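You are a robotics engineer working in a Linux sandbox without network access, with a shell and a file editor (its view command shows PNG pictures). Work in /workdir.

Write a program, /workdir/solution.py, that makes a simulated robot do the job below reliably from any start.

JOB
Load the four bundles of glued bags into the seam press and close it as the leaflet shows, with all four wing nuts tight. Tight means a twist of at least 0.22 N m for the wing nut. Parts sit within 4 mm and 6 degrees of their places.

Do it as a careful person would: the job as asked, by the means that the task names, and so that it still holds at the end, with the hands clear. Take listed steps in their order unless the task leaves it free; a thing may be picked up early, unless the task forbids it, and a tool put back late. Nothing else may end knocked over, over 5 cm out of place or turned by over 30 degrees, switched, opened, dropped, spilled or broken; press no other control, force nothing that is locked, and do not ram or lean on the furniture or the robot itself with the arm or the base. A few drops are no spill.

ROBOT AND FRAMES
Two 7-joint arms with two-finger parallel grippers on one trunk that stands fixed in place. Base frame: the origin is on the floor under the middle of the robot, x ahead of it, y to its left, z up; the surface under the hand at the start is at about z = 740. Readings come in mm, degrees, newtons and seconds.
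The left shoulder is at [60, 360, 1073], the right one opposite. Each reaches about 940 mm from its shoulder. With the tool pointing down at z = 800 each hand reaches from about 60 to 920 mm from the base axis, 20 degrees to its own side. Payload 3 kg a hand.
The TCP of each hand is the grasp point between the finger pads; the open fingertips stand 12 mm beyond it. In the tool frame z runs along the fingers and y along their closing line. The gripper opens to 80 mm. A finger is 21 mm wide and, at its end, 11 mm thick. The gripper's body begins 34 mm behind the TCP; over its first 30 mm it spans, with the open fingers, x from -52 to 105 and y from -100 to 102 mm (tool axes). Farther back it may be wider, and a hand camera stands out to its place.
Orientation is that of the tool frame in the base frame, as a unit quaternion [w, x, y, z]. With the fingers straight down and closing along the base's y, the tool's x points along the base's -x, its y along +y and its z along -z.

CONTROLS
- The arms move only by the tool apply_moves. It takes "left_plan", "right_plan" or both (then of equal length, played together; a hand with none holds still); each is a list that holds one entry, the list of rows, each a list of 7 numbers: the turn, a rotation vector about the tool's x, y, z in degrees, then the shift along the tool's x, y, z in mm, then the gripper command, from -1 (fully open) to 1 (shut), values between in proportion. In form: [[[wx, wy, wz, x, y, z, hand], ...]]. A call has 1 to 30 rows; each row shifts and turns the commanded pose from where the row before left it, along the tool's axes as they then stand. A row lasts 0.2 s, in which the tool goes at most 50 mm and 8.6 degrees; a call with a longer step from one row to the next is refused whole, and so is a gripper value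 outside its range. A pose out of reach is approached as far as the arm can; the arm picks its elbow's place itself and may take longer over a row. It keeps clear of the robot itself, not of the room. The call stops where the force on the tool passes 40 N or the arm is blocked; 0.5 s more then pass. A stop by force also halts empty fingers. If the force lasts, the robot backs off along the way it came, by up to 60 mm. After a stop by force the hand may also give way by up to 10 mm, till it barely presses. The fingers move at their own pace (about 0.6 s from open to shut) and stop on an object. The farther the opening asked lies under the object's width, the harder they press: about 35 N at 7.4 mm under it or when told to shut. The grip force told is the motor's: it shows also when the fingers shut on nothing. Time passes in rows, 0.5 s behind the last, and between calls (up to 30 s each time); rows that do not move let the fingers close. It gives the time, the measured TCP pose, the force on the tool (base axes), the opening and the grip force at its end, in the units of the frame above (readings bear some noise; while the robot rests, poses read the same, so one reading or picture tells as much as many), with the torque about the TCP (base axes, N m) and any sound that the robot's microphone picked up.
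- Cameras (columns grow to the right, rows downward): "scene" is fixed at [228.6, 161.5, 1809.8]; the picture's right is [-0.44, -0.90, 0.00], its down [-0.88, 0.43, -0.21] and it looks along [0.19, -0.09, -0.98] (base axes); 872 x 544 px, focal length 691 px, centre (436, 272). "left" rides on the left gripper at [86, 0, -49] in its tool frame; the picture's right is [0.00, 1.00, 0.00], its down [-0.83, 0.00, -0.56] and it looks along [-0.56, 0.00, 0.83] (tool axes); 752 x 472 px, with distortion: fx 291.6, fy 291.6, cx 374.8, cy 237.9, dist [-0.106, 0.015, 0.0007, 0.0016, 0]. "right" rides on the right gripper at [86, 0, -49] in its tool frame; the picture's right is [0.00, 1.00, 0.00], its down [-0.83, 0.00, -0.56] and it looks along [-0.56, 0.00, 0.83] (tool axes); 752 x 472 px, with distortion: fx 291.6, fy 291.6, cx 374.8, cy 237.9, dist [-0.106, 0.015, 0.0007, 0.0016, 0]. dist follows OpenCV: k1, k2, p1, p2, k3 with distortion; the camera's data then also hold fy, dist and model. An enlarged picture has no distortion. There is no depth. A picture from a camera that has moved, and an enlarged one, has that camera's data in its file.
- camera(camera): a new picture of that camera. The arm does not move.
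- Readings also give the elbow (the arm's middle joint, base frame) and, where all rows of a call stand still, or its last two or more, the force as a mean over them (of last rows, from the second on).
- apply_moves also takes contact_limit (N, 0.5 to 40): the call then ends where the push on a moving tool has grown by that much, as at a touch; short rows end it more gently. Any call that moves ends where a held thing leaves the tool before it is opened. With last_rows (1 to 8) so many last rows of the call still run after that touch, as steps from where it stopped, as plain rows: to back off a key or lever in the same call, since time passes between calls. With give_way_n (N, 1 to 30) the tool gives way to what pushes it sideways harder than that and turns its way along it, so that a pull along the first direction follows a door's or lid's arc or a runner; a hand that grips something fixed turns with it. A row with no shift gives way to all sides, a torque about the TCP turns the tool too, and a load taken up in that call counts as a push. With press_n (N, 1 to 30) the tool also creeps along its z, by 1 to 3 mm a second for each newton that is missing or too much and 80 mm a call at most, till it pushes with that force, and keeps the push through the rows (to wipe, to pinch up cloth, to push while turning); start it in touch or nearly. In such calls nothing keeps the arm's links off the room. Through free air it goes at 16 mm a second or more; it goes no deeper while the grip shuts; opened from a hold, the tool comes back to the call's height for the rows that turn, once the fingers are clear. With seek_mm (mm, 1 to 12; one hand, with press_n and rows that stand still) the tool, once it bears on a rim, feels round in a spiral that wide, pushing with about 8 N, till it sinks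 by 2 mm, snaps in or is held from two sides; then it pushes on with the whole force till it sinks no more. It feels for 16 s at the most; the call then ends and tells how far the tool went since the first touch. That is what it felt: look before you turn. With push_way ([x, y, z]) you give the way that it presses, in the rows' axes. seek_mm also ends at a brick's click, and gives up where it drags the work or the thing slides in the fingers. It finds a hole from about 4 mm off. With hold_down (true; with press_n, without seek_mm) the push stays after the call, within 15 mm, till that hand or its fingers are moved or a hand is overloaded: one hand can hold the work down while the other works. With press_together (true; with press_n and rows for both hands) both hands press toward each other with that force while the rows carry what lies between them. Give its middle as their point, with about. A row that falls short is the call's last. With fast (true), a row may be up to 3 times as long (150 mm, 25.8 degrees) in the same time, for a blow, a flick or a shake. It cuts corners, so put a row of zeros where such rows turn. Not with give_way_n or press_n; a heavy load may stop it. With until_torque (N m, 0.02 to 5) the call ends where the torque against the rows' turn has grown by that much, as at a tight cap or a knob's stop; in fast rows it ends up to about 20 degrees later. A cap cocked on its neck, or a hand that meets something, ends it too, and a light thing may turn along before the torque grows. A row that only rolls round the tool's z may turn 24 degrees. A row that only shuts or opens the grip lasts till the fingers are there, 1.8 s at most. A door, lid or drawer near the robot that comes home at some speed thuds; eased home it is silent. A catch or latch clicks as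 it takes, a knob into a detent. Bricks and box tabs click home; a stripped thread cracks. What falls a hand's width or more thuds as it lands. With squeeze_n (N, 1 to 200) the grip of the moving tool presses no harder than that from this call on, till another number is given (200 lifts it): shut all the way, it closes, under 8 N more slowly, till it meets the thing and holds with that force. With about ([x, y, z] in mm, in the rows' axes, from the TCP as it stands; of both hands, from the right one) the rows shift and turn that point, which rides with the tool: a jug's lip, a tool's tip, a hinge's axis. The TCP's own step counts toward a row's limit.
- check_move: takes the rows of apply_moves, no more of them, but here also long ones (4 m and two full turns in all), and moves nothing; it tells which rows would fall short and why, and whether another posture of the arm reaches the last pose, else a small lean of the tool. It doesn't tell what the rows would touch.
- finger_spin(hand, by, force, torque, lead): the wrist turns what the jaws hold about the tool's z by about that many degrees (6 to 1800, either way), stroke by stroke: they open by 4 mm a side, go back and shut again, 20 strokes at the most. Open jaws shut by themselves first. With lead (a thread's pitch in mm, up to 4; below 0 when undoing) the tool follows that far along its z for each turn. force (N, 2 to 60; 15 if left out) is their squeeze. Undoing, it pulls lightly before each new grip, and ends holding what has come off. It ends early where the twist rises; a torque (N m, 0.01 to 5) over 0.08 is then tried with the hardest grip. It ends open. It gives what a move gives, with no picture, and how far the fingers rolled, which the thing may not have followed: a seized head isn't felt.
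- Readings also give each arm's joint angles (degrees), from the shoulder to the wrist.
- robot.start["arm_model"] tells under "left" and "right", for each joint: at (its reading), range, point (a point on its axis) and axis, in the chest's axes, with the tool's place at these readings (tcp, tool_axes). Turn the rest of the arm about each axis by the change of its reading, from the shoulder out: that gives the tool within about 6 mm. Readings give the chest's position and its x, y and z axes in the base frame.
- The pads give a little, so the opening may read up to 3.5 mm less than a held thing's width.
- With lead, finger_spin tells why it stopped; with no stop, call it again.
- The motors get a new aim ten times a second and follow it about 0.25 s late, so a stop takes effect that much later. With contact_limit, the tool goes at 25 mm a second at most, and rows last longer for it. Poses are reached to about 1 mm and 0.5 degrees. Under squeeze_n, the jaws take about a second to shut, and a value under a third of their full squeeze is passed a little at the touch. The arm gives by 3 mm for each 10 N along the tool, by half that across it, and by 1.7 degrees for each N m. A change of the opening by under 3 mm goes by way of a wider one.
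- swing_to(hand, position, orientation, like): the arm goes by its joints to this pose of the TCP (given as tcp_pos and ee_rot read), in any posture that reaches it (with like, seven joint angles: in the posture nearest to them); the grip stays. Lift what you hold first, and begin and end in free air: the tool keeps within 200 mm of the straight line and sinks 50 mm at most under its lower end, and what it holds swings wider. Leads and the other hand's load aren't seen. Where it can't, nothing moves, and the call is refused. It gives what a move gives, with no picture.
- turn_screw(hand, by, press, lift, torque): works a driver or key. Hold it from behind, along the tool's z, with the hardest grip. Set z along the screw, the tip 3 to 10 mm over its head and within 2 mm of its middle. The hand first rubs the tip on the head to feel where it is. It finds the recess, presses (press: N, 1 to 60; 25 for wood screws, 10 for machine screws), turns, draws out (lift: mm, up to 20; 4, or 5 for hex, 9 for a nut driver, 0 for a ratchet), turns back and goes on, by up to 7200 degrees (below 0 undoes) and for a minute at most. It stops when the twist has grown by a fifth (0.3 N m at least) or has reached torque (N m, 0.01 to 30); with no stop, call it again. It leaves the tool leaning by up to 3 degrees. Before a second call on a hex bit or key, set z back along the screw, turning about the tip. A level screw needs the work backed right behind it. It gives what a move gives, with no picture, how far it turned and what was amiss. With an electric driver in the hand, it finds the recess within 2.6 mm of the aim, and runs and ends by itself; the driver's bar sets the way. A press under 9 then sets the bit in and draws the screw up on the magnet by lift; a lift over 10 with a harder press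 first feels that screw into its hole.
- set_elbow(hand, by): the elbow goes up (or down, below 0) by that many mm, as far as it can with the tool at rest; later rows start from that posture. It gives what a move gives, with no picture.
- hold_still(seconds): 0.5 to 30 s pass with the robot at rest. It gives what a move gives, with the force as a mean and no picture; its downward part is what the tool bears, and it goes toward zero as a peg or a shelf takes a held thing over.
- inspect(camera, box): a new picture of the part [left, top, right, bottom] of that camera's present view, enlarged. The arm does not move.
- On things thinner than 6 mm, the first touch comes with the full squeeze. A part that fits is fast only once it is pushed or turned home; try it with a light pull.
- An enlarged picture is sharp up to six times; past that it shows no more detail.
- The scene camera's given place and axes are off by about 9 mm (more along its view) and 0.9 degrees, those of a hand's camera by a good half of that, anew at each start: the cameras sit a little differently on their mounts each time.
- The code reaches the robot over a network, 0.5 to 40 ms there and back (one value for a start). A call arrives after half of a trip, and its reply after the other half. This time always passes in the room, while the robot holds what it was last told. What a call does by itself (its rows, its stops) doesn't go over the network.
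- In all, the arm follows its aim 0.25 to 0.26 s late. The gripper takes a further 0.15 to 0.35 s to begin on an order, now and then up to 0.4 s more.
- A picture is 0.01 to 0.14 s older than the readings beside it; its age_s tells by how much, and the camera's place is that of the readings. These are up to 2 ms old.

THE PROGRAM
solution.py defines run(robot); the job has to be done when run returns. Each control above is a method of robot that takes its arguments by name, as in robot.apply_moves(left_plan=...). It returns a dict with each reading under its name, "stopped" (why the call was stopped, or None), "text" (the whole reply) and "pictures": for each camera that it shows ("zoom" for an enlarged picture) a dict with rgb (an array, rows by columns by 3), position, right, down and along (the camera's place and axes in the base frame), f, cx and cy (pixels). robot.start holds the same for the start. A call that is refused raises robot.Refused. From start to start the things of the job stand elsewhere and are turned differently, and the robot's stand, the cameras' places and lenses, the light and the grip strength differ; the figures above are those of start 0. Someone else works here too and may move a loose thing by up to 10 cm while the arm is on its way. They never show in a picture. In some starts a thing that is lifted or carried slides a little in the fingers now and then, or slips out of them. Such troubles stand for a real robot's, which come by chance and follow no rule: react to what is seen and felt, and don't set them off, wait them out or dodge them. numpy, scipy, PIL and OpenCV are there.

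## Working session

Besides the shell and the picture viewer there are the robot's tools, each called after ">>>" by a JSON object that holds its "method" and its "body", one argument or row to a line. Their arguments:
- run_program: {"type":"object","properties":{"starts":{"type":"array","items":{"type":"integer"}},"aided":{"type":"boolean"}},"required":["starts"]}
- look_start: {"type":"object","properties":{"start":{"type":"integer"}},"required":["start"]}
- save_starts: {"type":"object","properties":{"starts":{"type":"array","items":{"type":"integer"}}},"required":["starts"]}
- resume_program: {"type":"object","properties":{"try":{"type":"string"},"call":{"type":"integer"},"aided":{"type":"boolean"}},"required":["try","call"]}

Start 0 reads:
time: 0.0
left_tcp_pos: [458.6, 491.0, 1004.5]
left_ee_rot: [0.0, 0.0, 1.0, 0.0]
left_force: [-0.4, -0.3, -1.0]
left_torque: [0.04, -0.01, 0.01]
left_opening: 80.0
left_gripper_force: 0.0
left_joint angles: [-18.7, -17.1, 0.4, 147.7, 0.2, 49.4, -18.4]
left_elbow: [47.8, 354.0, 1399.5]
right_tcp_pos: [689.0, -45.5, 985.8]
right_ee_rot: [0.0, 0.0, 1.0, 0.0]
right_force: [-0.1, 0.2, 0.4]
right_torque: [0.03, 0.0, 0.06]
right_opening: 80.2
right_gripper_force: 0.1
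right_joint angles: [22.9, 31.9, 4.7, 85.9, -2.8, 62.2, 28.2]
right_elbow: [277.6, -260.1, 1298.6]
chest position: [-0.7, 0.1, 1074.0]
chest axes: [[1.0, 0.0, 0.0], [0.0, 1.0, 0.0], [0.0, 0.0, 1.0]]
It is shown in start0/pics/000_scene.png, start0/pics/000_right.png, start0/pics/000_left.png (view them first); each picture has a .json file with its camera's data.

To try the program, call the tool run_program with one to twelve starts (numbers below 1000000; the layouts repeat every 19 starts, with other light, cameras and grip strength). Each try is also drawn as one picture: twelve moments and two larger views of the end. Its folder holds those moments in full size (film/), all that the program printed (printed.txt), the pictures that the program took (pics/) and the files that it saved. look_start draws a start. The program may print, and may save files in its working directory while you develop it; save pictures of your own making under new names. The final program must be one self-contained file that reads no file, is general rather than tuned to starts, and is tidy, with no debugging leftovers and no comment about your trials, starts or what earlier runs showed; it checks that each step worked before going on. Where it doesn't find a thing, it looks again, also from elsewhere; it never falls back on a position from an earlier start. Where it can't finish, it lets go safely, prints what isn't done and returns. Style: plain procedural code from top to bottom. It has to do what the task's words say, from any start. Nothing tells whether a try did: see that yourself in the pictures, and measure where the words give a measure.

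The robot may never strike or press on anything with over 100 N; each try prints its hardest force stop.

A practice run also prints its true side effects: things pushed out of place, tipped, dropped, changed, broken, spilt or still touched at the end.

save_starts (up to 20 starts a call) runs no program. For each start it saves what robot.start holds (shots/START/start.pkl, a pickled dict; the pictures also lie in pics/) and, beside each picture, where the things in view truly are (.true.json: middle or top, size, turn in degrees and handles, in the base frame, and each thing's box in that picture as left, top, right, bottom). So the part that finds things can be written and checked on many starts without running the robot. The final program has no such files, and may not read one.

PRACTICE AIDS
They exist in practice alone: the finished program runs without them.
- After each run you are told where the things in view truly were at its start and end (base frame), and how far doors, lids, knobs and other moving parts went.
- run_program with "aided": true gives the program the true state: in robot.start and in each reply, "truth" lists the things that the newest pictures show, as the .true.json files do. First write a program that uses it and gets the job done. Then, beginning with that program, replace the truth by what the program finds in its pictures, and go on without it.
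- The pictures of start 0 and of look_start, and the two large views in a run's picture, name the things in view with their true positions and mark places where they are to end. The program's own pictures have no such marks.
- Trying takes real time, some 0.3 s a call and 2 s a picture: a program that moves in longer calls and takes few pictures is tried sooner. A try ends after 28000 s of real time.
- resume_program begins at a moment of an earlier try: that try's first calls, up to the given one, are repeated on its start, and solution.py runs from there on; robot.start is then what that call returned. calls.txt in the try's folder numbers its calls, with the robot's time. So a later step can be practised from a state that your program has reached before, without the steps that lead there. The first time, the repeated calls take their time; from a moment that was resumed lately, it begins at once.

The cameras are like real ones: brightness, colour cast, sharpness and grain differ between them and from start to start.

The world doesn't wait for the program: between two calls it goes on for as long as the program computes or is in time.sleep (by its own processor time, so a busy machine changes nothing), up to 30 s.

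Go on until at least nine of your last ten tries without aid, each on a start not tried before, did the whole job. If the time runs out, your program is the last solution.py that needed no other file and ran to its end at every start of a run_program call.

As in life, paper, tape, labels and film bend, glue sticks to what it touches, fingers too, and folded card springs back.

```bash
cd /workdir; ls -laR . | head -50; cat start0/pics/*.json; nproc; free -g; python3 -c "import cv2, scipy, numpy; print(cv2.__version__, scipy.__version__, numpy.__version__)"
```

```text
.:
total 16
drwxr-xr-x  4 agent agent 4096 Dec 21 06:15 .
drwxr-xr-x 22 root  root  4096 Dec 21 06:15 ..
drwxr-xr-x  2 agent agent 4096 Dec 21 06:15 pics
drwxr-xr-x  3 agent agent 4096 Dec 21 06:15 start0

./pics:
total 8
drwxr-xr-x 2 agent agent 4096 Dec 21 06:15 .
drwxr-xr-x 4 agent agent 4096 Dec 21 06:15 ..

./start0:
total 12
drwxr-xr-x 3 agent agent 4096 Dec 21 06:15 .
drwxr-xr-x 4 agent agent 4096 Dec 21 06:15 ..
drwxr-xr-x 2 agent agent 4096 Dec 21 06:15 pics

./start0/pics:
total 1512
drwxr-xr-x 2 agent agent   4096 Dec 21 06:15 .
drwxr-xr-x 3 agent agent   4096 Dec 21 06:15 ..
-rw-r--r-- 1 agent agent    264 Jan  1  1970 000_left.json
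-rw-r--r-- 1 agent agent 404186 Jan  1  1970 000_left.png
-rw-r--r-- 1 agent agent    268 Jan  1  1970 000_right.json
-rw-r--r-- 1 agent agent 449083 Jan  1  1970 000_right.png
-rw-r--r-- 1 agent agent    197 Jan  1  1970 000_scene.json
-rw-r--r-- 1 agent agent 669747 Jan  1  1970 000_scene.png
{"position": [371.5, 490.1, 1053.3], "right": [0.0, 1.0, -0.0007], "down": [0.827, 0.0005, 0.5622], "along": [0.5622, -0.0006, -0.827], "f": 291.6, "cx": 374.8, "cy": 237.9, "fy": 291.6, "dist": [-0.106, 0.015, 0.0007, 0.0016, 0], "model": "radial", "age_s": 0.02}{"position": [602.5, -45.1, 1032.7], "right": [0.0006, 1.0, -0.0009], "down": [0.8269, -0.0, 0.5625], "along": [0.5625, -0.0011, -0.8269], "f": 291.6, "cx": 374.8, "cy": 237.9, "fy": 291.6, "dist": [-0.106, 0.015, 0.0007, 0.0016, 0], "model": "radial", "age_s": 0.028}{"position": [228.6, 161.5, 1809.8], "right": [-0.4386, -0.8987, 0.0], "down": [-0.8788, 0.4289, -0.2094], "along": [0.1882, -0.0918, -0.9778], "f": 691.3, "cx": 436.0, "cy": 272.0, "age_s": 0.058}2
               total        used        free      shared  buff/cache   available
Mem:               3           0           3           0           0           3
Swap:              0           0           0
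4.12.0 1.16.1 2.3.5
```

View /workdir/start0/pics/000_scene.png

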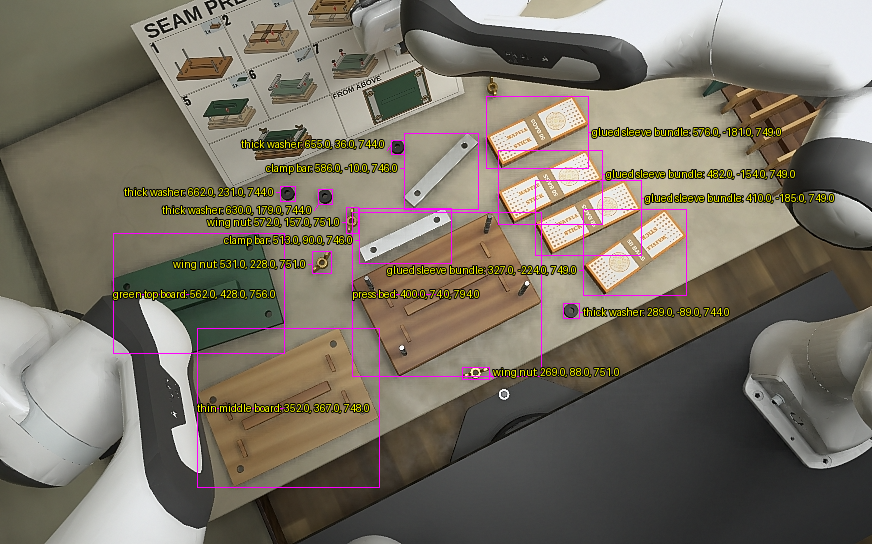

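View /workdir/start0/pics/000_right.png

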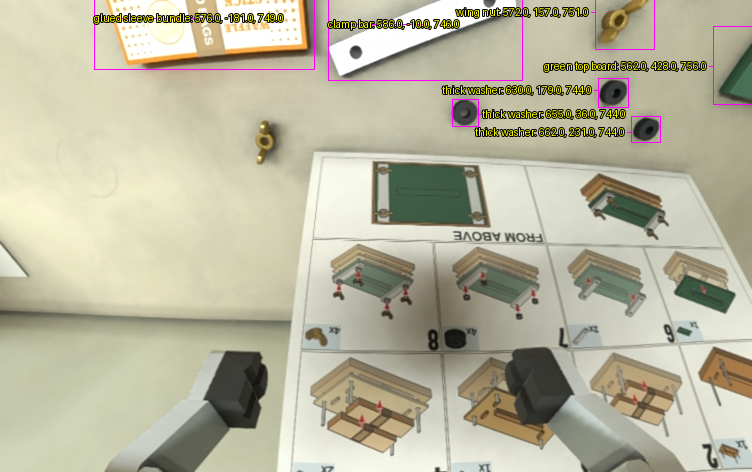

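View /workdir/start0/pics/000_left.png

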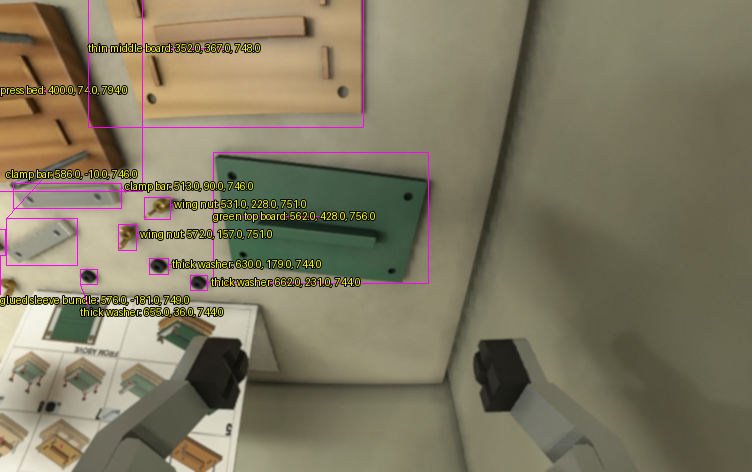

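>>> {"method": "save_starts", "body": {
  "starts": [0,1,2,3,4,5,6,7,8,9,10,11,12,13,14,15,16,17,18]
}}

```text
shots/0: start.pkl, pics/000_scene.true.json, pics/000_right.true.json, pics/000_left.true.json
shots/1: start.pkl, pics/000_scene.true.json, pics/000_right.true.json, pics/000_left.true.json
shots/2: start.pkl, pics/000_scene.true.json, pics/000_right.true.json, pics/000_left.true.json
shots/3: start.pkl, pics/000_scene.true.json, pics/000_right.true.json, pics/000_left.true.json
shots/4: start.pkl, pics/000_scene.true.json, pics/000_right.true.json, pics/000_left.true.json
shots/5: start.pkl, pics/000_scene.true.json, pics/000_right.true.json, pics/000_left.true.json
shots/6: start.pkl, pics/000_scene.true.json, pics/000_right.true.json, pics/000_left.true.json
shots/7: start.pkl, pics/000_scene.true.json, pics/000_right.true.json, pics/000_left.true.json
shots/8: start.pkl, pics/000_scene.true.json, pics/000_right.true.json, pics/000_left.true.json
shots/9: start.pkl, pics/000_scene.true.json, pics/000_right.true.json, pics/000_left.true.json
shots/10: start.pkl, pics/000_scene.true.json, pics/000_right.true.json, pics/000_left.true.json
shots/11: start.pkl, pics/000_scene.true.json, pics/000_right.true.json, pics/000_left.true.json
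shots/12: start.pkl, pics/000_scene.true.json, pics/000_right.true.json, pics/000_left.true.json
shots/13: start.pkl, pics/000_scene.true.json, pics/000_right.true.json, pics/000_left.true.json
shots/14: start.pkl, pics/000_scene.true.json, pics/000_right.true.json, pics/000_left.true.json
shots/15: start.pkl, pics/000_scene.true.json, pics/000_right.true.json, pics/000_left.true.json
shots/16: start.pkl, pics/000_scene.true.json, pics/000_right.true.json, pics/000_left.true.json
shots/17: start.pkl, pics/000_scene.true.json, pics/000_right.true.json, pics/000_left.true.json
shots/18: start.pkl, pics/000_scene.true.json, pics/000_right.true.json, pics/000_left.true.json
```

```bash
cd /workdir; ls shots/0 shots/0/pics; cat shots/0/pics/000_scene.true.json; echo; python3 -c "
import pickle
s=pickle.load(open('shots/0/start.pkl','rb'))
for k,v in s.items():
    if k=='pictures':
        for c,p in v.items(): print(c,{a:(b if a!='rgb' else b.shape) for a,b in p.items()})
    else: print(k,':',v)
"
```

```text
shots/0:
pics
start.pkl

shots/0/pics:
000_left.json
000_left.png
000_left.true.json
000_right.json
000_right.png
000_right.true.json
000_scene.json
000_scene.png
000_scene.true.json
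{"time_s": 0.0, "things": [{"name": "press bed", "centre": [400.0, 74.0, 794.0], "size": [248.0, 164.0, 109.0], "yaw": -89.0, "tilt": 0, "foot_top_z": [740.0, 849.0], "box": [352, 212, 541, 376]}, {"name": "glued sleeve bundle", "centre": [327.0, -224.0, 749.0], "size": [160.0, 55.0, 18.0], "yaw": 99.0, "tilt": 0, "foot_top_z": [740.0, 758.0], "box": [583, 209, 686, 295]}, {"name": "glued sleeve bundle", "centre": [410.0, -185.0, 749.0], "size": [160.0, 55.0, 18.0], "yaw": -90.0, "tilt": 0, "foot_top_z": [740.0, 758.0], "box": [535, 180, 641, 255]}, {"name": "thin middle board", "centre": [352.0, 367.0, 748.0], "size": [236.0, 152.0, 17.0], "yaw": -91.0, "tilt": 0, "foot_top_z": [740.0, 757.0], "box": [197, 328, 379, 487]}, {"name": "glued sleeve bundle", "centre": [482.0, -154.0, 749.0], "size": [160.0, 55.0, 18.0], "yaw": -90.0, "tilt": 0, "foot_top_z": [740.0, 758.0], "box": [498, 150, 602, 224]}, {"name": "glued sleeve bundle", "centre": [576.0, -181.0, 749.0], "size": [160.0, 55.0, 18.0], "yaw": -90.0, "tilt": 0, "foot_top_z": [740.0, 758.0], "box": [486, 96, 588, 168]}, {"name": "green top board", "centre": [562.0, 428.0, 756.0], "size": [236.0, 152.0, 32.0], "yaw": -98.0, "tilt": 0, "foot_top_z": [740.0, 772.0], "box": [113, 233, 284, 353]}, {"name": "clamp bar", "centre": [513.0, 90.0, 746.0], "size": [24.0, 152.0, 12.0], "yaw": 0.0, "tilt": 0, "foot_top_z": [740.0, 752.0], "box": [359, 208, 451, 263]}, {"name": "clamp bar", "centre": [586.0, -10.0, 746.0], "size": [24.0, 152.0, 12.0], "yaw": 21.0, "tilt": 0, "foot_top_z": [740.0, 752.0], "box": [404, 133, 478, 209]}, {"name": "thick washer", "centre": [655.0, 36.0, 744.0], "size": [22.0, 22.0, 9.0], "yaw": -62.0, "tilt": 0, "foot_top_z": [740.0, 749.0], "box": [391, 140, 404, 154]}, {"name": "thick washer", "centre":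 [630.0, 179.0, 744.0], "size": [22.0, 22.0, 9.0], "yaw": -171.0, "tilt": 0, "foot_top_z": [740.0, 749.0], "box": [318, 189, 332, 204]}, {"name": "thick washer", "centre": [289.0, -89.0, 744.0], "size": [22.0, 22.0, 9.0], "yaw": -67.0, "tilt": 0, "foot_top_z": [740.0, 749.0], "box": [563, 303, 579, 318]}, {"name": "thick washer", "centre": [662.0, 231.0, 744.0], "size": [22.0, 22.0, 9.0], "yaw": 87.0, "tilt": 0, "foot_top_z": [740.0, 749.0], "box": [280, 186, 295, 201]}, {"name": "wing nut", "centre": [531.0, 228.0, 751.0], "size": [42.0, 17.0, 23.0], "yaw": 117.0, "tilt": 0, "foot_top_z": [740.0, 763.0], "box": [312, 251, 331, 273]}, {"name": "wing nut", "centre": [572.0, 157.0, 751.0], "size": [42.0, 17.0, 23.0], "yaw": 147.0, "tilt": 0, "foot_top_z": [740.0, 763.0], "box": [346, 207, 358, 233]}, {"name": "wing nut", "centre": [269.0, 88.0, 751.0], "size": [42.0, 17.0, 23.0], "yaw": 80.0, "tilt": 0, "foot_top_z": [740.0, 763.0], "box": [462, 367, 489, 379]}]}
stopped : None
text : time: 0.0
left_tcp_pos: [458.6, 491.0, 1004.5]
left_ee_rot: [0.0, 0.0, 1.0, 0.0]
left_force: [-0.4, -0.3, -1.0]
left_torque: [0.04, -0.01, 0.01]
left_opening: 80.0
left_gripper_force: 0.0
left_joint angles: [-18.7, -17.1, 0.4, 147.7, 0.2, 49.4, -18.4]
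left_elbow: [47.8, 354.0, 1399.5]
right_tcp_pos: [689.0, -45.5, 985.8]
right_ee_rot: [0.0, 0.0, 1.0, 0.0]
right_force: [-0.1, 0.2, 0.4]
right_torque: [0.03, 0.0, 0.06]
right_opening: 80.2
right_gripper_force: 0.1
right_joint angles: [22.9, 31.9, 4.7, 85.9, -2.8, 62.2, 28.2]
right_elbow: [277.6, -260.1, 1298.6]
chest position: [-0.7, 0.1, 1074.0]
chest axes: [[1.0, 0.0, 0.0], [0.0, 1.0, 0.0], [0.0, 0.0, 1.0]]
time : 0.0
left_tcp_pos : [458.6, 491.0, 1004.5]
left_ee_rot : [0.0, 0.0, 1.0, 0.0]
left_force : [-0.4, -0.3, -1.0]
left_torque : [0.04, -0.01, 0.01]
left_opening : 80.0
left_gripper_force : 0.0
left_joint angles : [-18.7, -17.1, 0.4, 147.7, 0.2, 49.4, -18.4]
left_elbow : [47.8, 354.0, 1399.5]
right_tcp_pos : [689.0, -45.5, 985.8]
right_ee_rot : [0.0, 0.0, 1.0, 0.0]
right_force : [-0.1, 0.2, 0.4]
right_torque : [0.03, 0.0, 0.06]
right_opening : 80.2
right_gripper_force : 0.1
right_joint angles : [22.9, 31.9, 4.7, 85.9, -2.8, 62.2, 28.2]
right_elbow : [277.6, -260.1, 1298.6]
chest position : [-0.7, 0.1, 1074.0]
chest axes : [[1.0, 0.0, 0.0], [0.0, 1.0, 0.0], [0.0, 0.0, 1.0]]
scene {'position': array([ 228.6,  161.5, 1809.8]), 'right': array([-0.4386, -0.8987,  0.    ]), 'down': array([-0.8788,  0.4289, -0.2094]), 'along': array([ 0.1882, -0.0918, -0.9778]), 'f': 691.3, 'cx': 436.0, 'cy': 272.0, 'age_s': 0.058, 'rgb': (544, 872, 3)}
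right {'position': array([ 602.5,  -45.1, 1032.7]), 'right': array([ 6.e-04,  1.e+00, -9.e-04]), 'down': array([ 0.8269, -0.    ,  0.5625]), 'along': array([ 0.5625, -0.0011, -0.8269]), 'f': 291.6, 'cx': 374.8, 'cy': 237.9, 'fy': 291.6, 'dist': array([-0.106 ,  0.015 ,  0.0007,  0.0016,  0.    ]), 'model': 'radial', 'age_s': 0.028, 'rgb': (472, 752, 3)}
left {'position': array([ 371.5,  490.1, 1053.3]), 'right': array([ 0.e+00,  1.e+00, -7.e-04]), 'down': array([8.270e-01, 5.000e-04, 5.622e-01]), 'along': array([ 5.622e-01, -6.000e-04, -8.270e-01]), 'f': 291.6, 'cx': 374.8, 'cy': 237.9, 'fy': 291.6, 'dist': array([-0.106 ,  0.015 ,  0.0007,  0.0016,  0.    ]), 'model': 'radial', 'age_s': 0.02, 'rgb': (472, 752, 3)}
```

```bash
cd /workdir; python3 -c "
from PIL import Image
for j in range(0,19,6):
    ims=[Image.open(f'shots/{i}/pics/000_scene.png') for i in range(j,min(19,j+6))]
    W=Image.new('RGB',(872*2,544*3))
    for k,im in enumerate(ims): W.paste(im,((k%2)*872,(k//2)*544))
    W.save(f'pics/ov{j}.png')
"
```

```text
(no output)
```

View /workdir/pics/ov0.png

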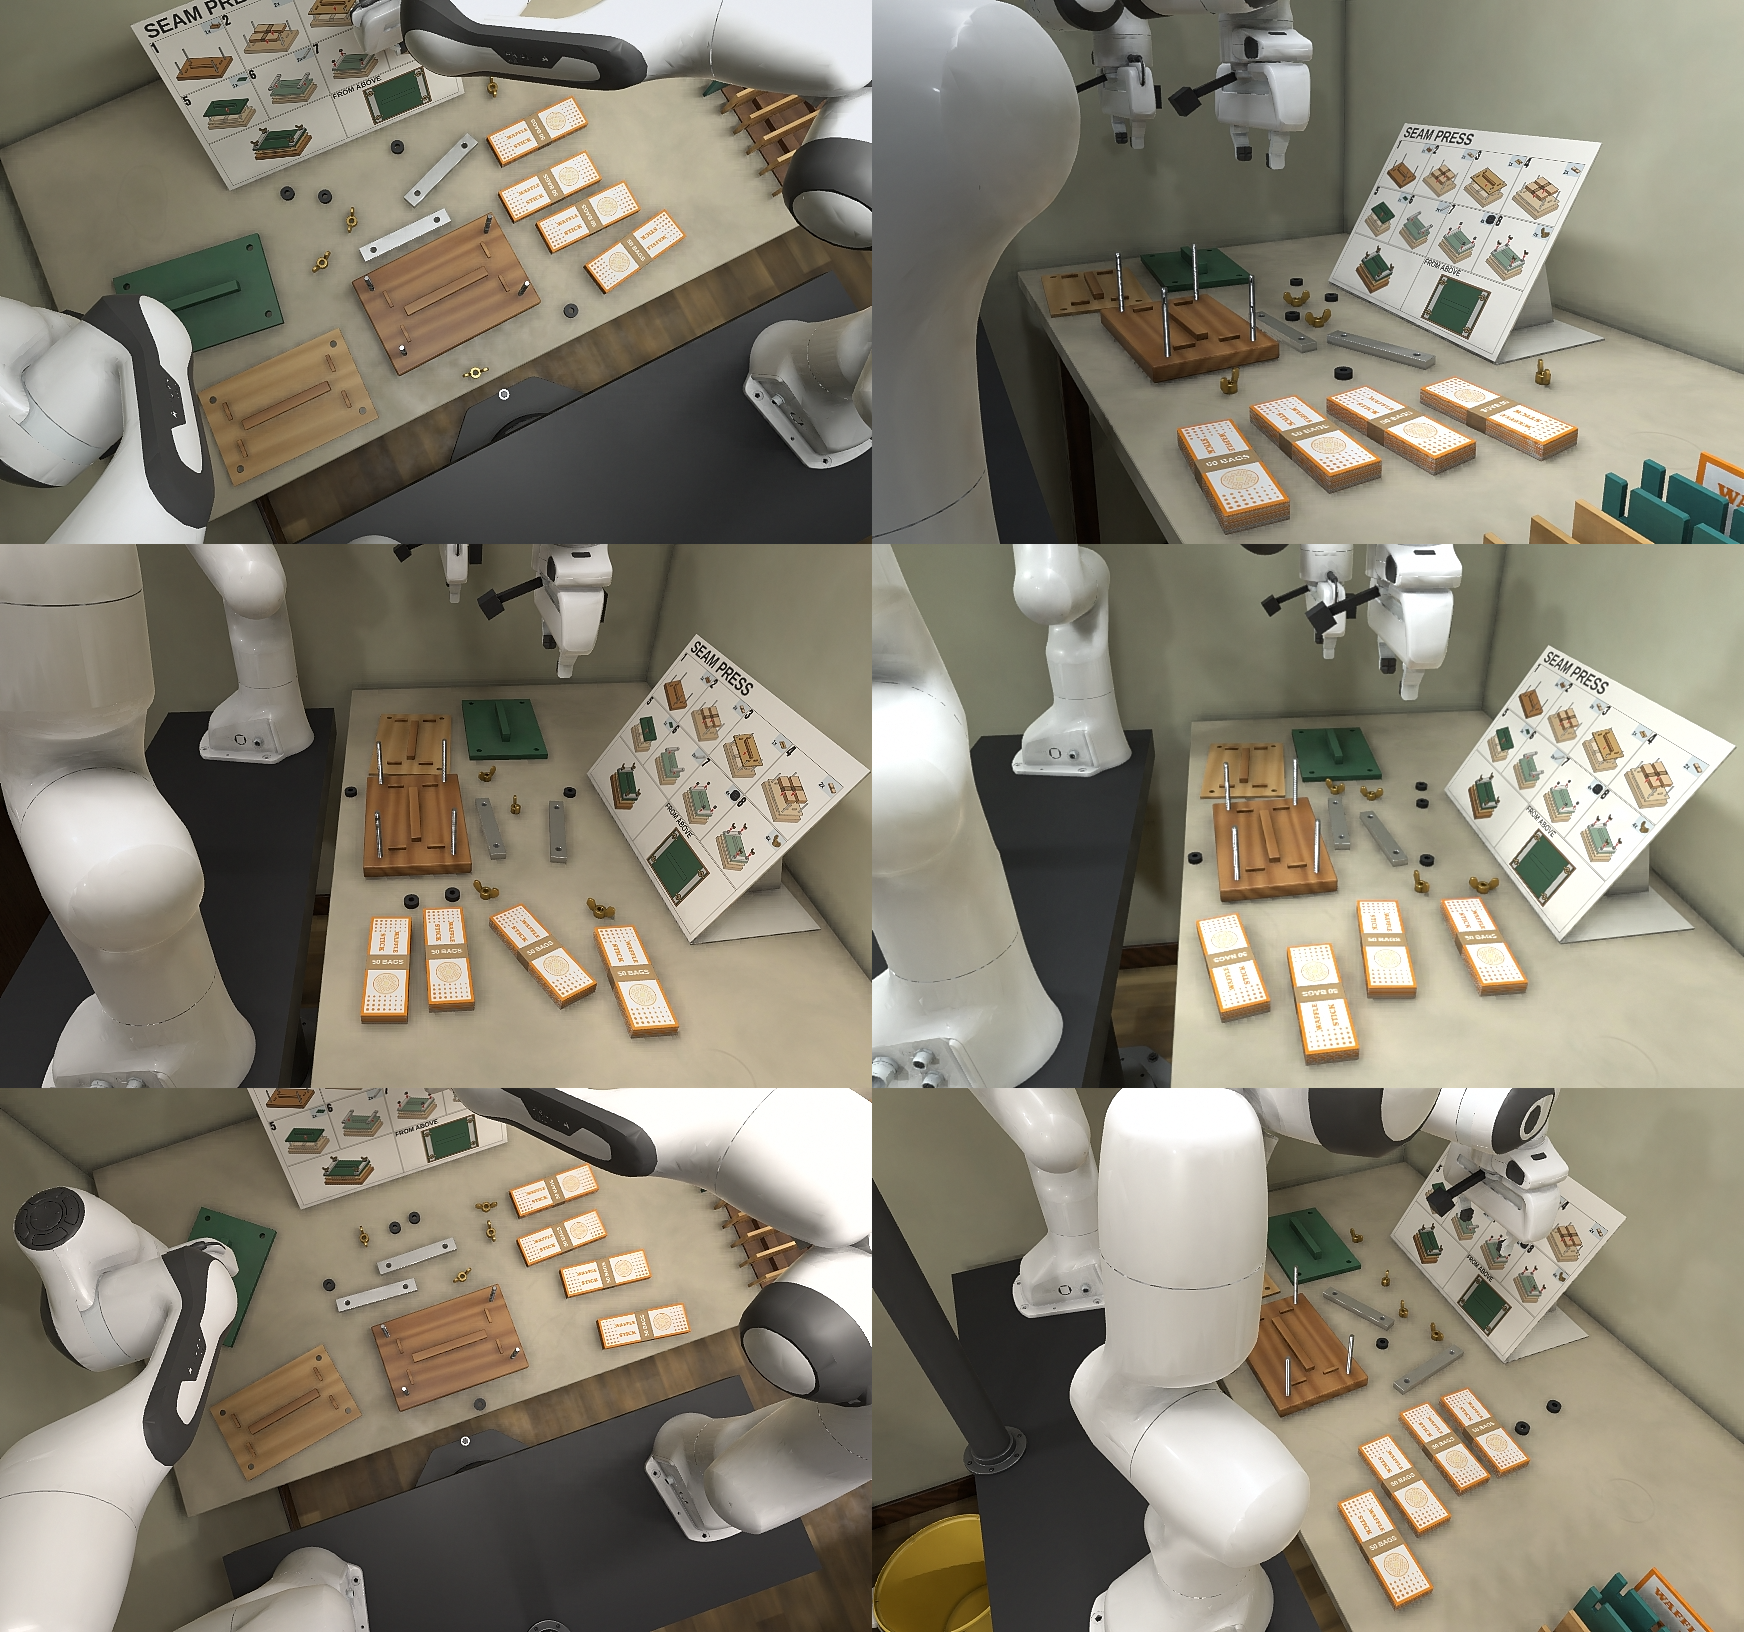

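View /workdir/pics/ov6.png

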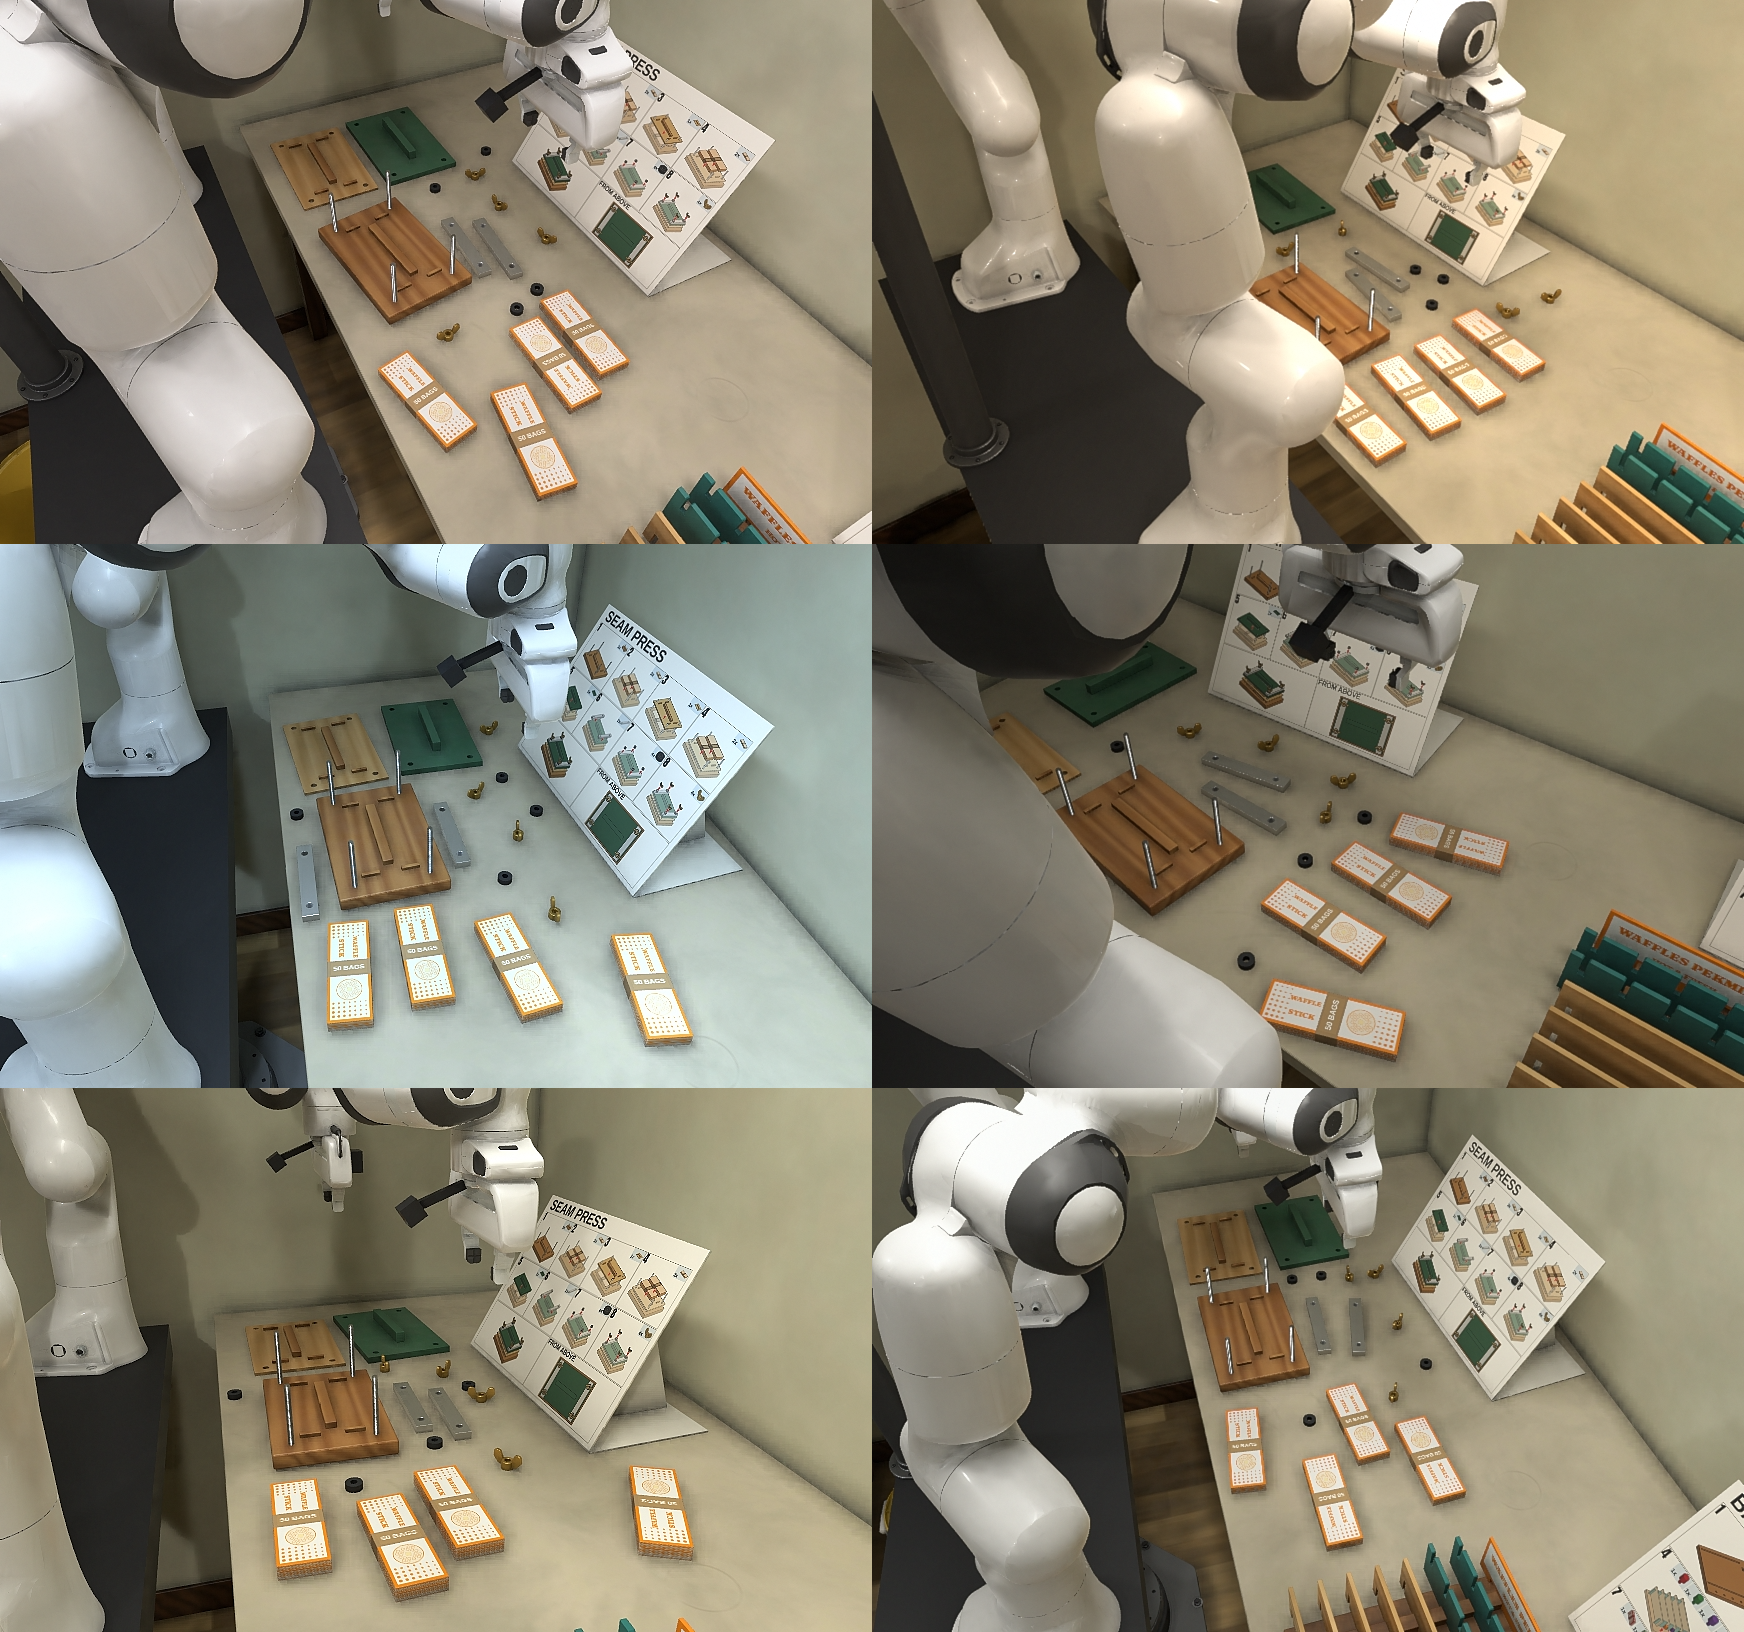

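View /workdir/pics/ov12.png

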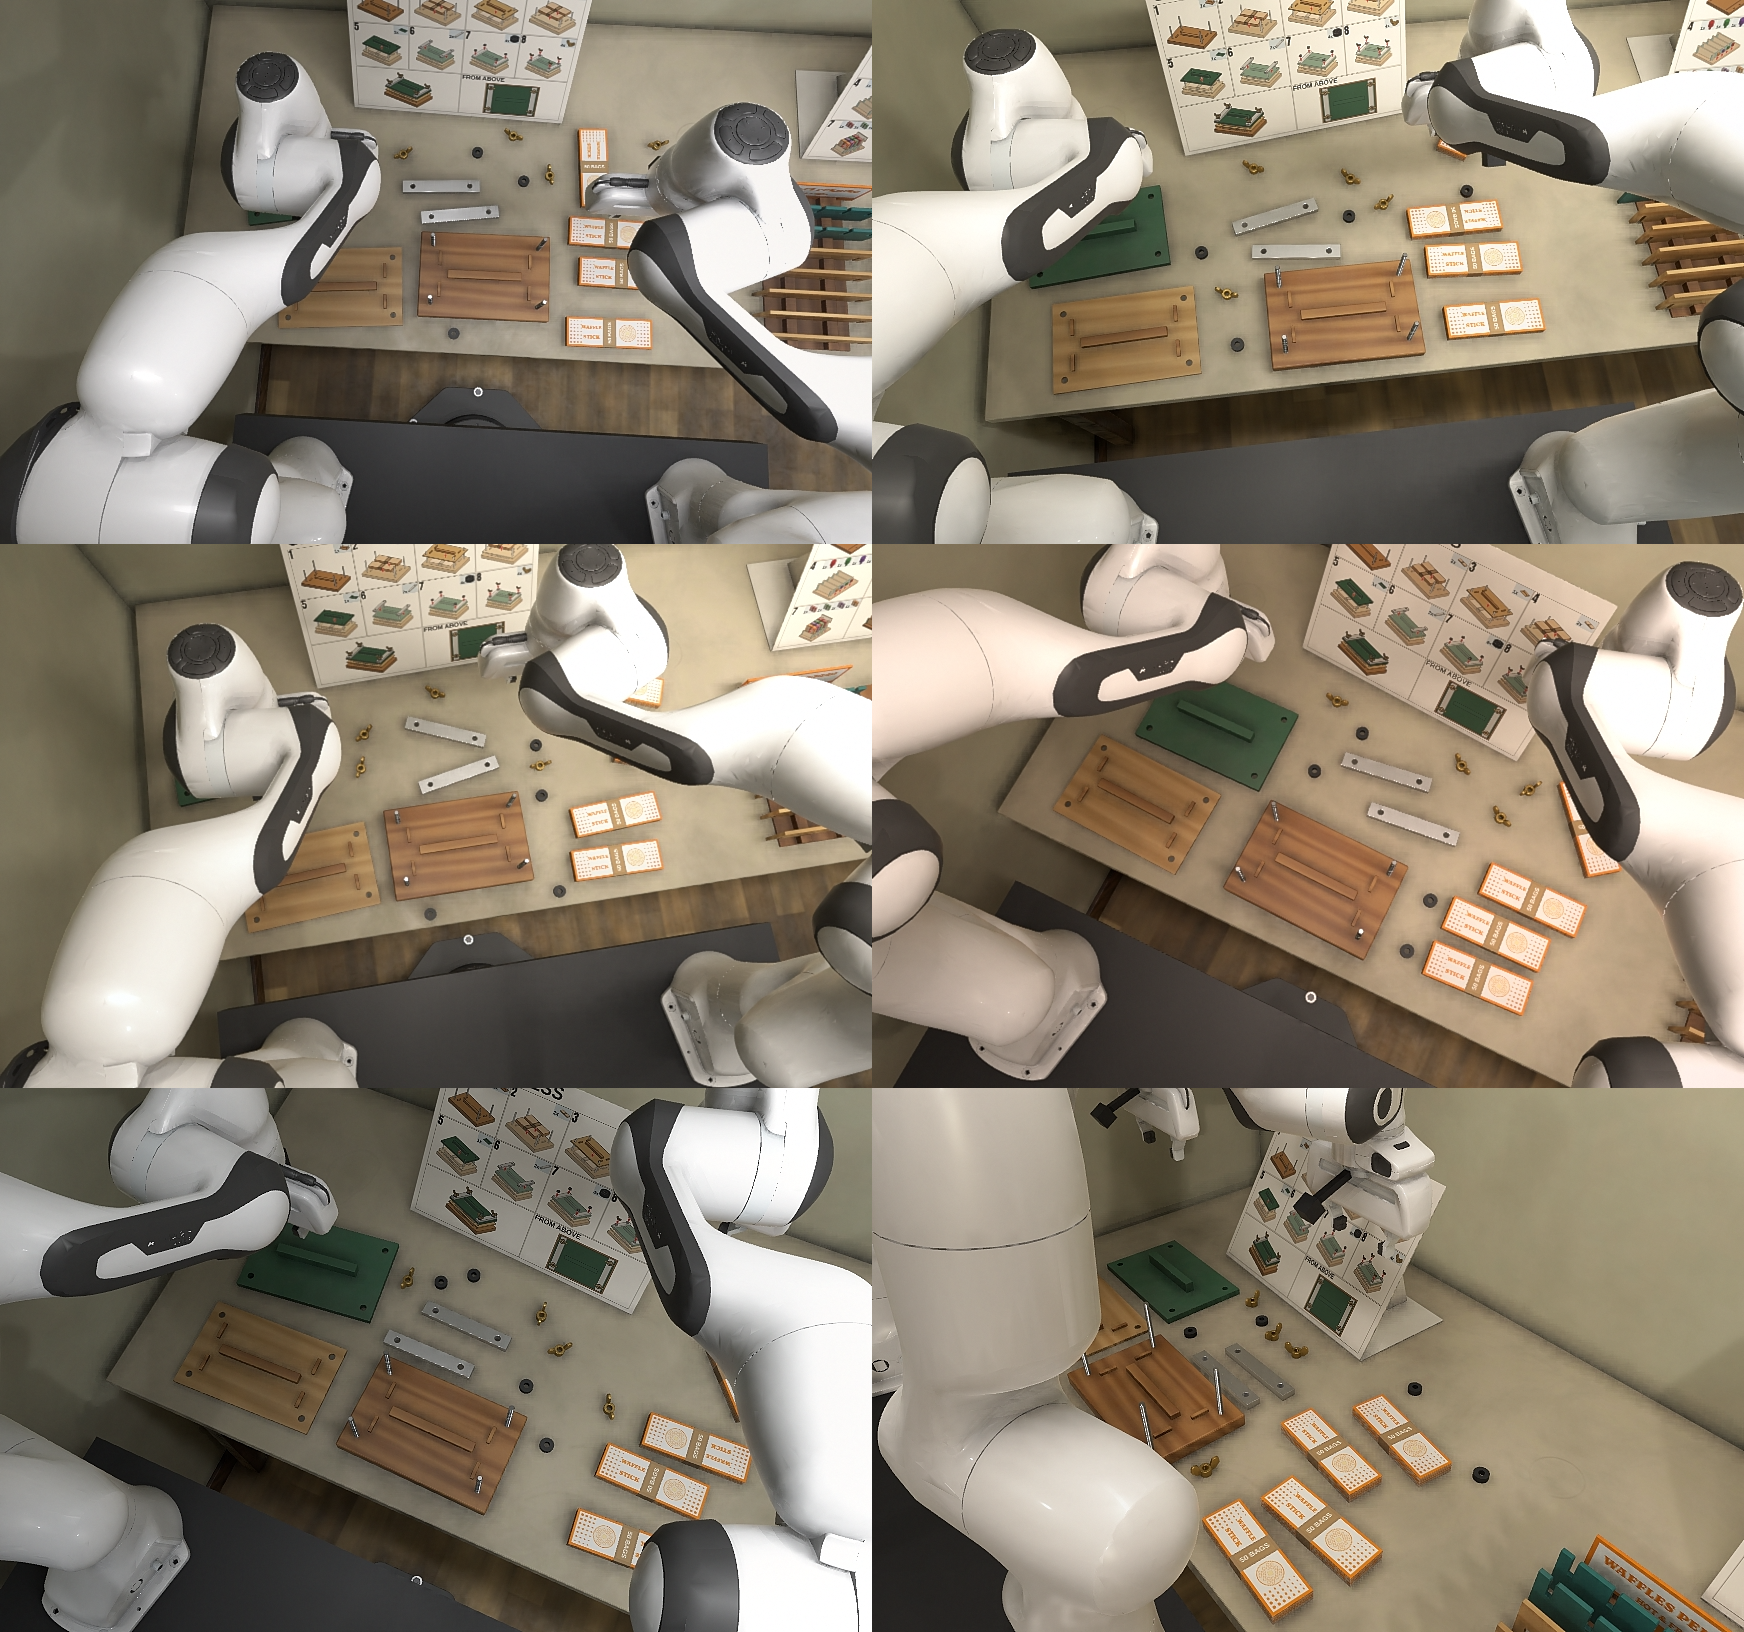

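```bash
cd /workdir; python3 -c "
import json,pickle,collections
import numpy as np
allt=collections.defaultdict(list)
for i in range(19):
    T={}
    for c in ['scene','left','right']:
        for t in json.load(open(f'shots/{i}/pics/000_{c}.true.json'))['things']:
            T[(t['name'],tuple(t['centre']))]=t
    s=pickle.load(open(f'shots/{i}/start.pkl','rb'))
    print(i,s['left_tcp_pos'],s['right_tcp_pos'],s['chest position'],s['pictures']['left']['f'],s['pictures']['right']['f'],len(T))
    for k,t in T.items(): allt[t['name']].append(t['centre']+[t['yaw']]+t['size']+t['foot_top_z'])
np.set_printoptions(suppress=True,linewidth=200)
for n,v in allt.items():
    v=np.array(v); print(n,len(v),'\n',v.min(0),'\n',v.max(0))
    if n in('press bed','thin middle board','green top board'): print(v[:,[0,1,3]].T)
    if n in('clamp bar','glued sleeve bundle'): print(v[:,3])
print(s.keys()); print(s.get('arm_model'))
for c,p in s['pictures'].items(): print(c,{a:(b if a!='rgb' else b.shape) for a,b in p.items()})
"
```

```text
0 [458.6, 491.0, 1004.5] [689.0, -45.5, 985.8] [-0.7, 0.1, 1074.0] 291.6 291.6 16
1 [410.9, 413.9, 990.2] [481.4, 66.8, 993.3] [0.7, -0.5, 1073.4] 291.6 291.6 16
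2 [417.2, 429.0, 1018.9] [523.8, 13.6, 1060.0] [-0.2, -0.3, 1073.2] 291.6 291.6 16
3 [503.7, 246.5, 988.2] [526.0, -152.7, 1056.7] [-0.1, -0.1, 1072.4] 291.6 291.6 16
4 [540.0, 340.5, 1021.8] [670.6, -170.9, 1071.1] [0.6, -0.1, 1072.1] 291.6 291.6 16
5 [433.0, 332.2, 1050.5] [586.0, -117.9, 1008.9] [0.4, -0.4, 1072.6] 291.6 291.6 16
6 [504.4, 320.2, 1057.7] [546.7, -171.4, 1058.0] [0.5, -0.4, 1073.0] 291.6 291.6 16
7 [476.6, 200.6, 1088.4] [514.2, -205.0, 1073.8] [-0.4, 0.5, 1073.8] 291.6 291.6 16
8 [492.5, 261.7, 1080.7] [582.3, -76.8, 1003.7] [-1.4, -0.6, 1073.1] 291.6 291.6 16
9 [605.0, 284.7, 1045.3] [511.1, -256.6, 1074.4] [0.8, -0.4, 1073.2] 291.6 291.6 16
10 [472.5, 334.7, 997.5] [576.7, -149.5, 1000.5] [-0.5, -0.1, 1073.2] 291.6 291.6 16
11 [466.6, 379.3, 1020.2] [546.0, -10.2, 1077.5] [-0.4, -1.0, 1073.4] 291.6 291.6 16
12 [570.0, 331.3, 989.0] [497.4, -162.3, 1068.9] [0.1, 0.6, 1073.2] 291.6 291.6 16
13 [498.2, 298.8, 1003.7] [538.2, -241.9, 1003.1] [-0.7, -0.1, 1073.9] 291.6 291.6 16
14 [545.4, 310.3, 995.3] [593.2, -109.2, 986.9] [-0.6, -0.4, 1072.4] 291.6 291.6 16
15 [567.3, 315.1, 987.8] [670.0, -194.3, 1012.9] [0.2, 0.6, 1073.2] 291.6 291.6 16
16 [478.8, 288.7, 1041.5] [654.5, -198.7, 1093.6] [0.1, -0.9, 1073.2] 291.6 291.6 16
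17 [512.7, 280.5, 1006.2] [579.5, -139.3, 992.4] [-0.2, 0.2, 1073.1] 291.6 291.6 16
18 [473.5, 268.1, 1077.7] [595.9, -114.6, 1051.3] [0.5, 0.1, 1072.0] 291.6 291.6 16
press bed 19 
 [299. -56. 794. -92. 248. 164. 109. 740. 849.] 
 [446. 135. 794. 103. 248. 164. 109. 740. 849.]
[[400. 396. 328. 380. 383. 330. 386. 375. 397. 383. 393. 421. 446. 356. 383. 371. 375. 299. 371.]
 [ 74. 135.  54. -28. -10.   4.  -1. -56.  -9.  12.  -4. 129.  43. -50.  40.  55.  17.  -2. -27.]
 [-89.  91. -90. -88. -90. -89. -82.  92. -88.  83. -92. -90. -90. -90. -90. -92. -92. -90. 103.]]
glued sleeve bundle 76 
 [ 258. -403.  749. -177.  160.   55.   18.  740.  758.] 
 [ 724. -128.  749.  148.  160.   55.   18.  740.  758.]
[  99.  -90.  -90.  -90.  -95.  -88.  -82.   98.  -93.  -90.  -64.  -89.  100.   91.  -97.  -92.  -98.  -96.  -88.  -90.  -90.  -88.  -88.  -91.  -78.  -98.   92.  -90.  -91.  -97.  -96.  -93.  -97.
  -93.  -85. -100.  -69.  -90.  -92.  105.  -93.  -87.  -89.   64.  -98.   88.  -87.   92.  -89.  -91.  -91. -177.  -91.  -94.   90.  148.  -91.  -87. -109. -111.  -88.  -90.  -91. -144.   93.  -91.
   92. -142.  -94.  -86.  -94.  -98.  -95.  -91.  -93.  -90.]
thin middle board 19 
 [300. 266. 748. -97. 236. 152.  17. 740. 757.] 
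 [412. 435. 748. -79. 236. 152.  17. 740. 757.]
[[352. 342. 332. 357. 371. 300. 365. 342. 357. 360. 381. 412. 412. 357. 370. 361. 369. 316. 370.]
 [367. 435. 327. 266. 311. 285. 311. 316. 277. 327. 311. 434. 316. 309. 314. 378. 315. 286. 287.]
 [-91. -96. -95. -95. -79. -87. -90. -91. -84. -97. -90. -92. -86. -88. -86. -92. -88. -91. -87.]]
green top board 19 
 [493. 283. 756. -98. 236. 152.  32. 740. 772.] 
 [657. 479. 756. 175. 236. 152.  32. 740. 772.]
[[562. 532. 519. 540. 657. 493. 537. 561. 546. 638. 561. 596. 620. 546. 617. 540. 569. 495. 554.]
 [428. 479. 373. 314. 359. 295. 310. 314. 288. 348. 316. 434. 402. 354. 415. 321. 312. 283. 294.]
 [-98. -96.  89. -92. -38. -92. -90. -93. -91. 175.  95. -89. -80. -85.  95. -90. -84. -90. -85.]]
clamp bar 38 
 [ 278. -131.  746. -175.   24.  152.   12.  740.  752.] 
 [622. 134. 746. 179.  24. 152.  12. 740. 752.]
[   0.   21.    3.   23.    3.  -10.   -5.    8.   -3.    0.   25.  -77.   -1.  177.   -7.    4.    0.   -1.    0.   10.   -1.   -2.   -6.  -15.    8.    3.   -6.   12.   11.  -23. -175.    7.  179.
   -3.    1.    1.  173.   -6.]
thick washer 74 
 [ 216. -405.  744. -177.   22.   22.    9.  740.  749.] 
 [712. 310. 744. 180.  22.  22.   9. 740. 749.]
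wing nut 59 
 [ 269. -292.  751. -165.   42.   17.   23.  740.  763.] 
 [765. 275. 751. 177.  42.  17.  23. 740. 763.]
dict_keys(['stopped', 'text', 'time', 'left_tcp_pos', 'left_ee_rot', 'left_force', 'left_torque', 'left_opening', 'left_gripper_force', 'left_joint angles', 'left_elbow', 'right_tcp_pos', 'right_ee_rot', 'right_force', 'right_torque', 'right_opening', 'right_gripper_force', 'right_joint angles', 'right_elbow', 'chest position', 'chest axes', 'pictures'])
None
scene {'position': array([  96.2, -645.3, 1530.9]), 'right': array([ 0.8249, -0.5652,  0.    ]), 'down': array([-0.4332, -0.6323, -0.6422]), 'along': array([ 0.363 ,  0.5298, -0.7665]), 'f': 747.3, 'cx': 436.0, 'cy': 272.0, 'age_s': 0.09, 'rgb': (544, 872, 3)}
right {'position': array([ 510.5, -114.2, 1099.8]), 'right': array([0.0019, 1.    , 0.0006]), 'down': array([ 0.8273, -0.0019,  0.5618]), 'along': array([ 0.5618, -0.0006, -0.8273]), 'f': 291.6, 'cx': 374.8, 'cy': 237.9, 'fy': 291.6, 'dist': array([-0.106 ,  0.015 ,  0.0007,  0.0016,  0.    ]), 'model': 'radial', 'age_s': 0.105, 'rgb': (472, 752, 3)}
left {'position': array([ 387.1,  268.6, 1125.4]), 'right': array([0.0002, 1.    , 0.001 ]), 'down': array([ 0.8265, -0.0007,  0.5628]), 'along': array([ 0.5628,  0.0007, -0.8265]), 'f': 291.6, 'cx': 374.8, 'cy': 237.9, 'fy': 291.6, 'dist': array([-0.106 ,  0.015 ,  0.0007,  0.0016,  0.    ]), 'model': 'radial', 'age_s': 0.114, 'rgb': (472, 752, 3)}
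```

>>> {"method": "look_start", "body": {
  "start": 3
}}

```text
time: 0.0
left_tcp_pos: [503.7, 246.5, 988.2]
left_ee_rot: [0.0, -0.001, 1.0, 0.0]
left_force: [-0.3, -0.6, 0.2]
left_torque: [-0.03, -0.02, -0.01]
left_opening: 79.9
left_gripper_force: 0.1
left_joint angles: [8.8, -8.7, 5.4, 141.9, 1.1, 46.8, 13.4]
left_elbow: [91.9, 345.7, 1399.3]
right_tcp_pos: [526.0, -152.7, 1056.7]
right_ee_rot: [0.0, 0.0, 1.0, 0.0]
right_force: [-0.1, 0.8, -0.8]
right_torque: [0.01, -0.03, -0.03]
right_opening: 80.0
right_gripper_force: 0.1
right_joint angles: [18.6, -5.6, 5.2, 127.5, 0.6, 58.1, 23.5]
right_elbow: [104.9, -338.7, 1395.4]
chest position: [-0.1, -0.1, 1072.4]
chest axes: [[1.0, -0.0002, 0.0], [0.0002, 1.0, 0.0], [0.0, 0.0, 1.0]]
pictures: runs/002_start3/pics/000_scene.png, runs/002_start3/pics/000_right.png, runs/002_start3/pics/000_left.png
```

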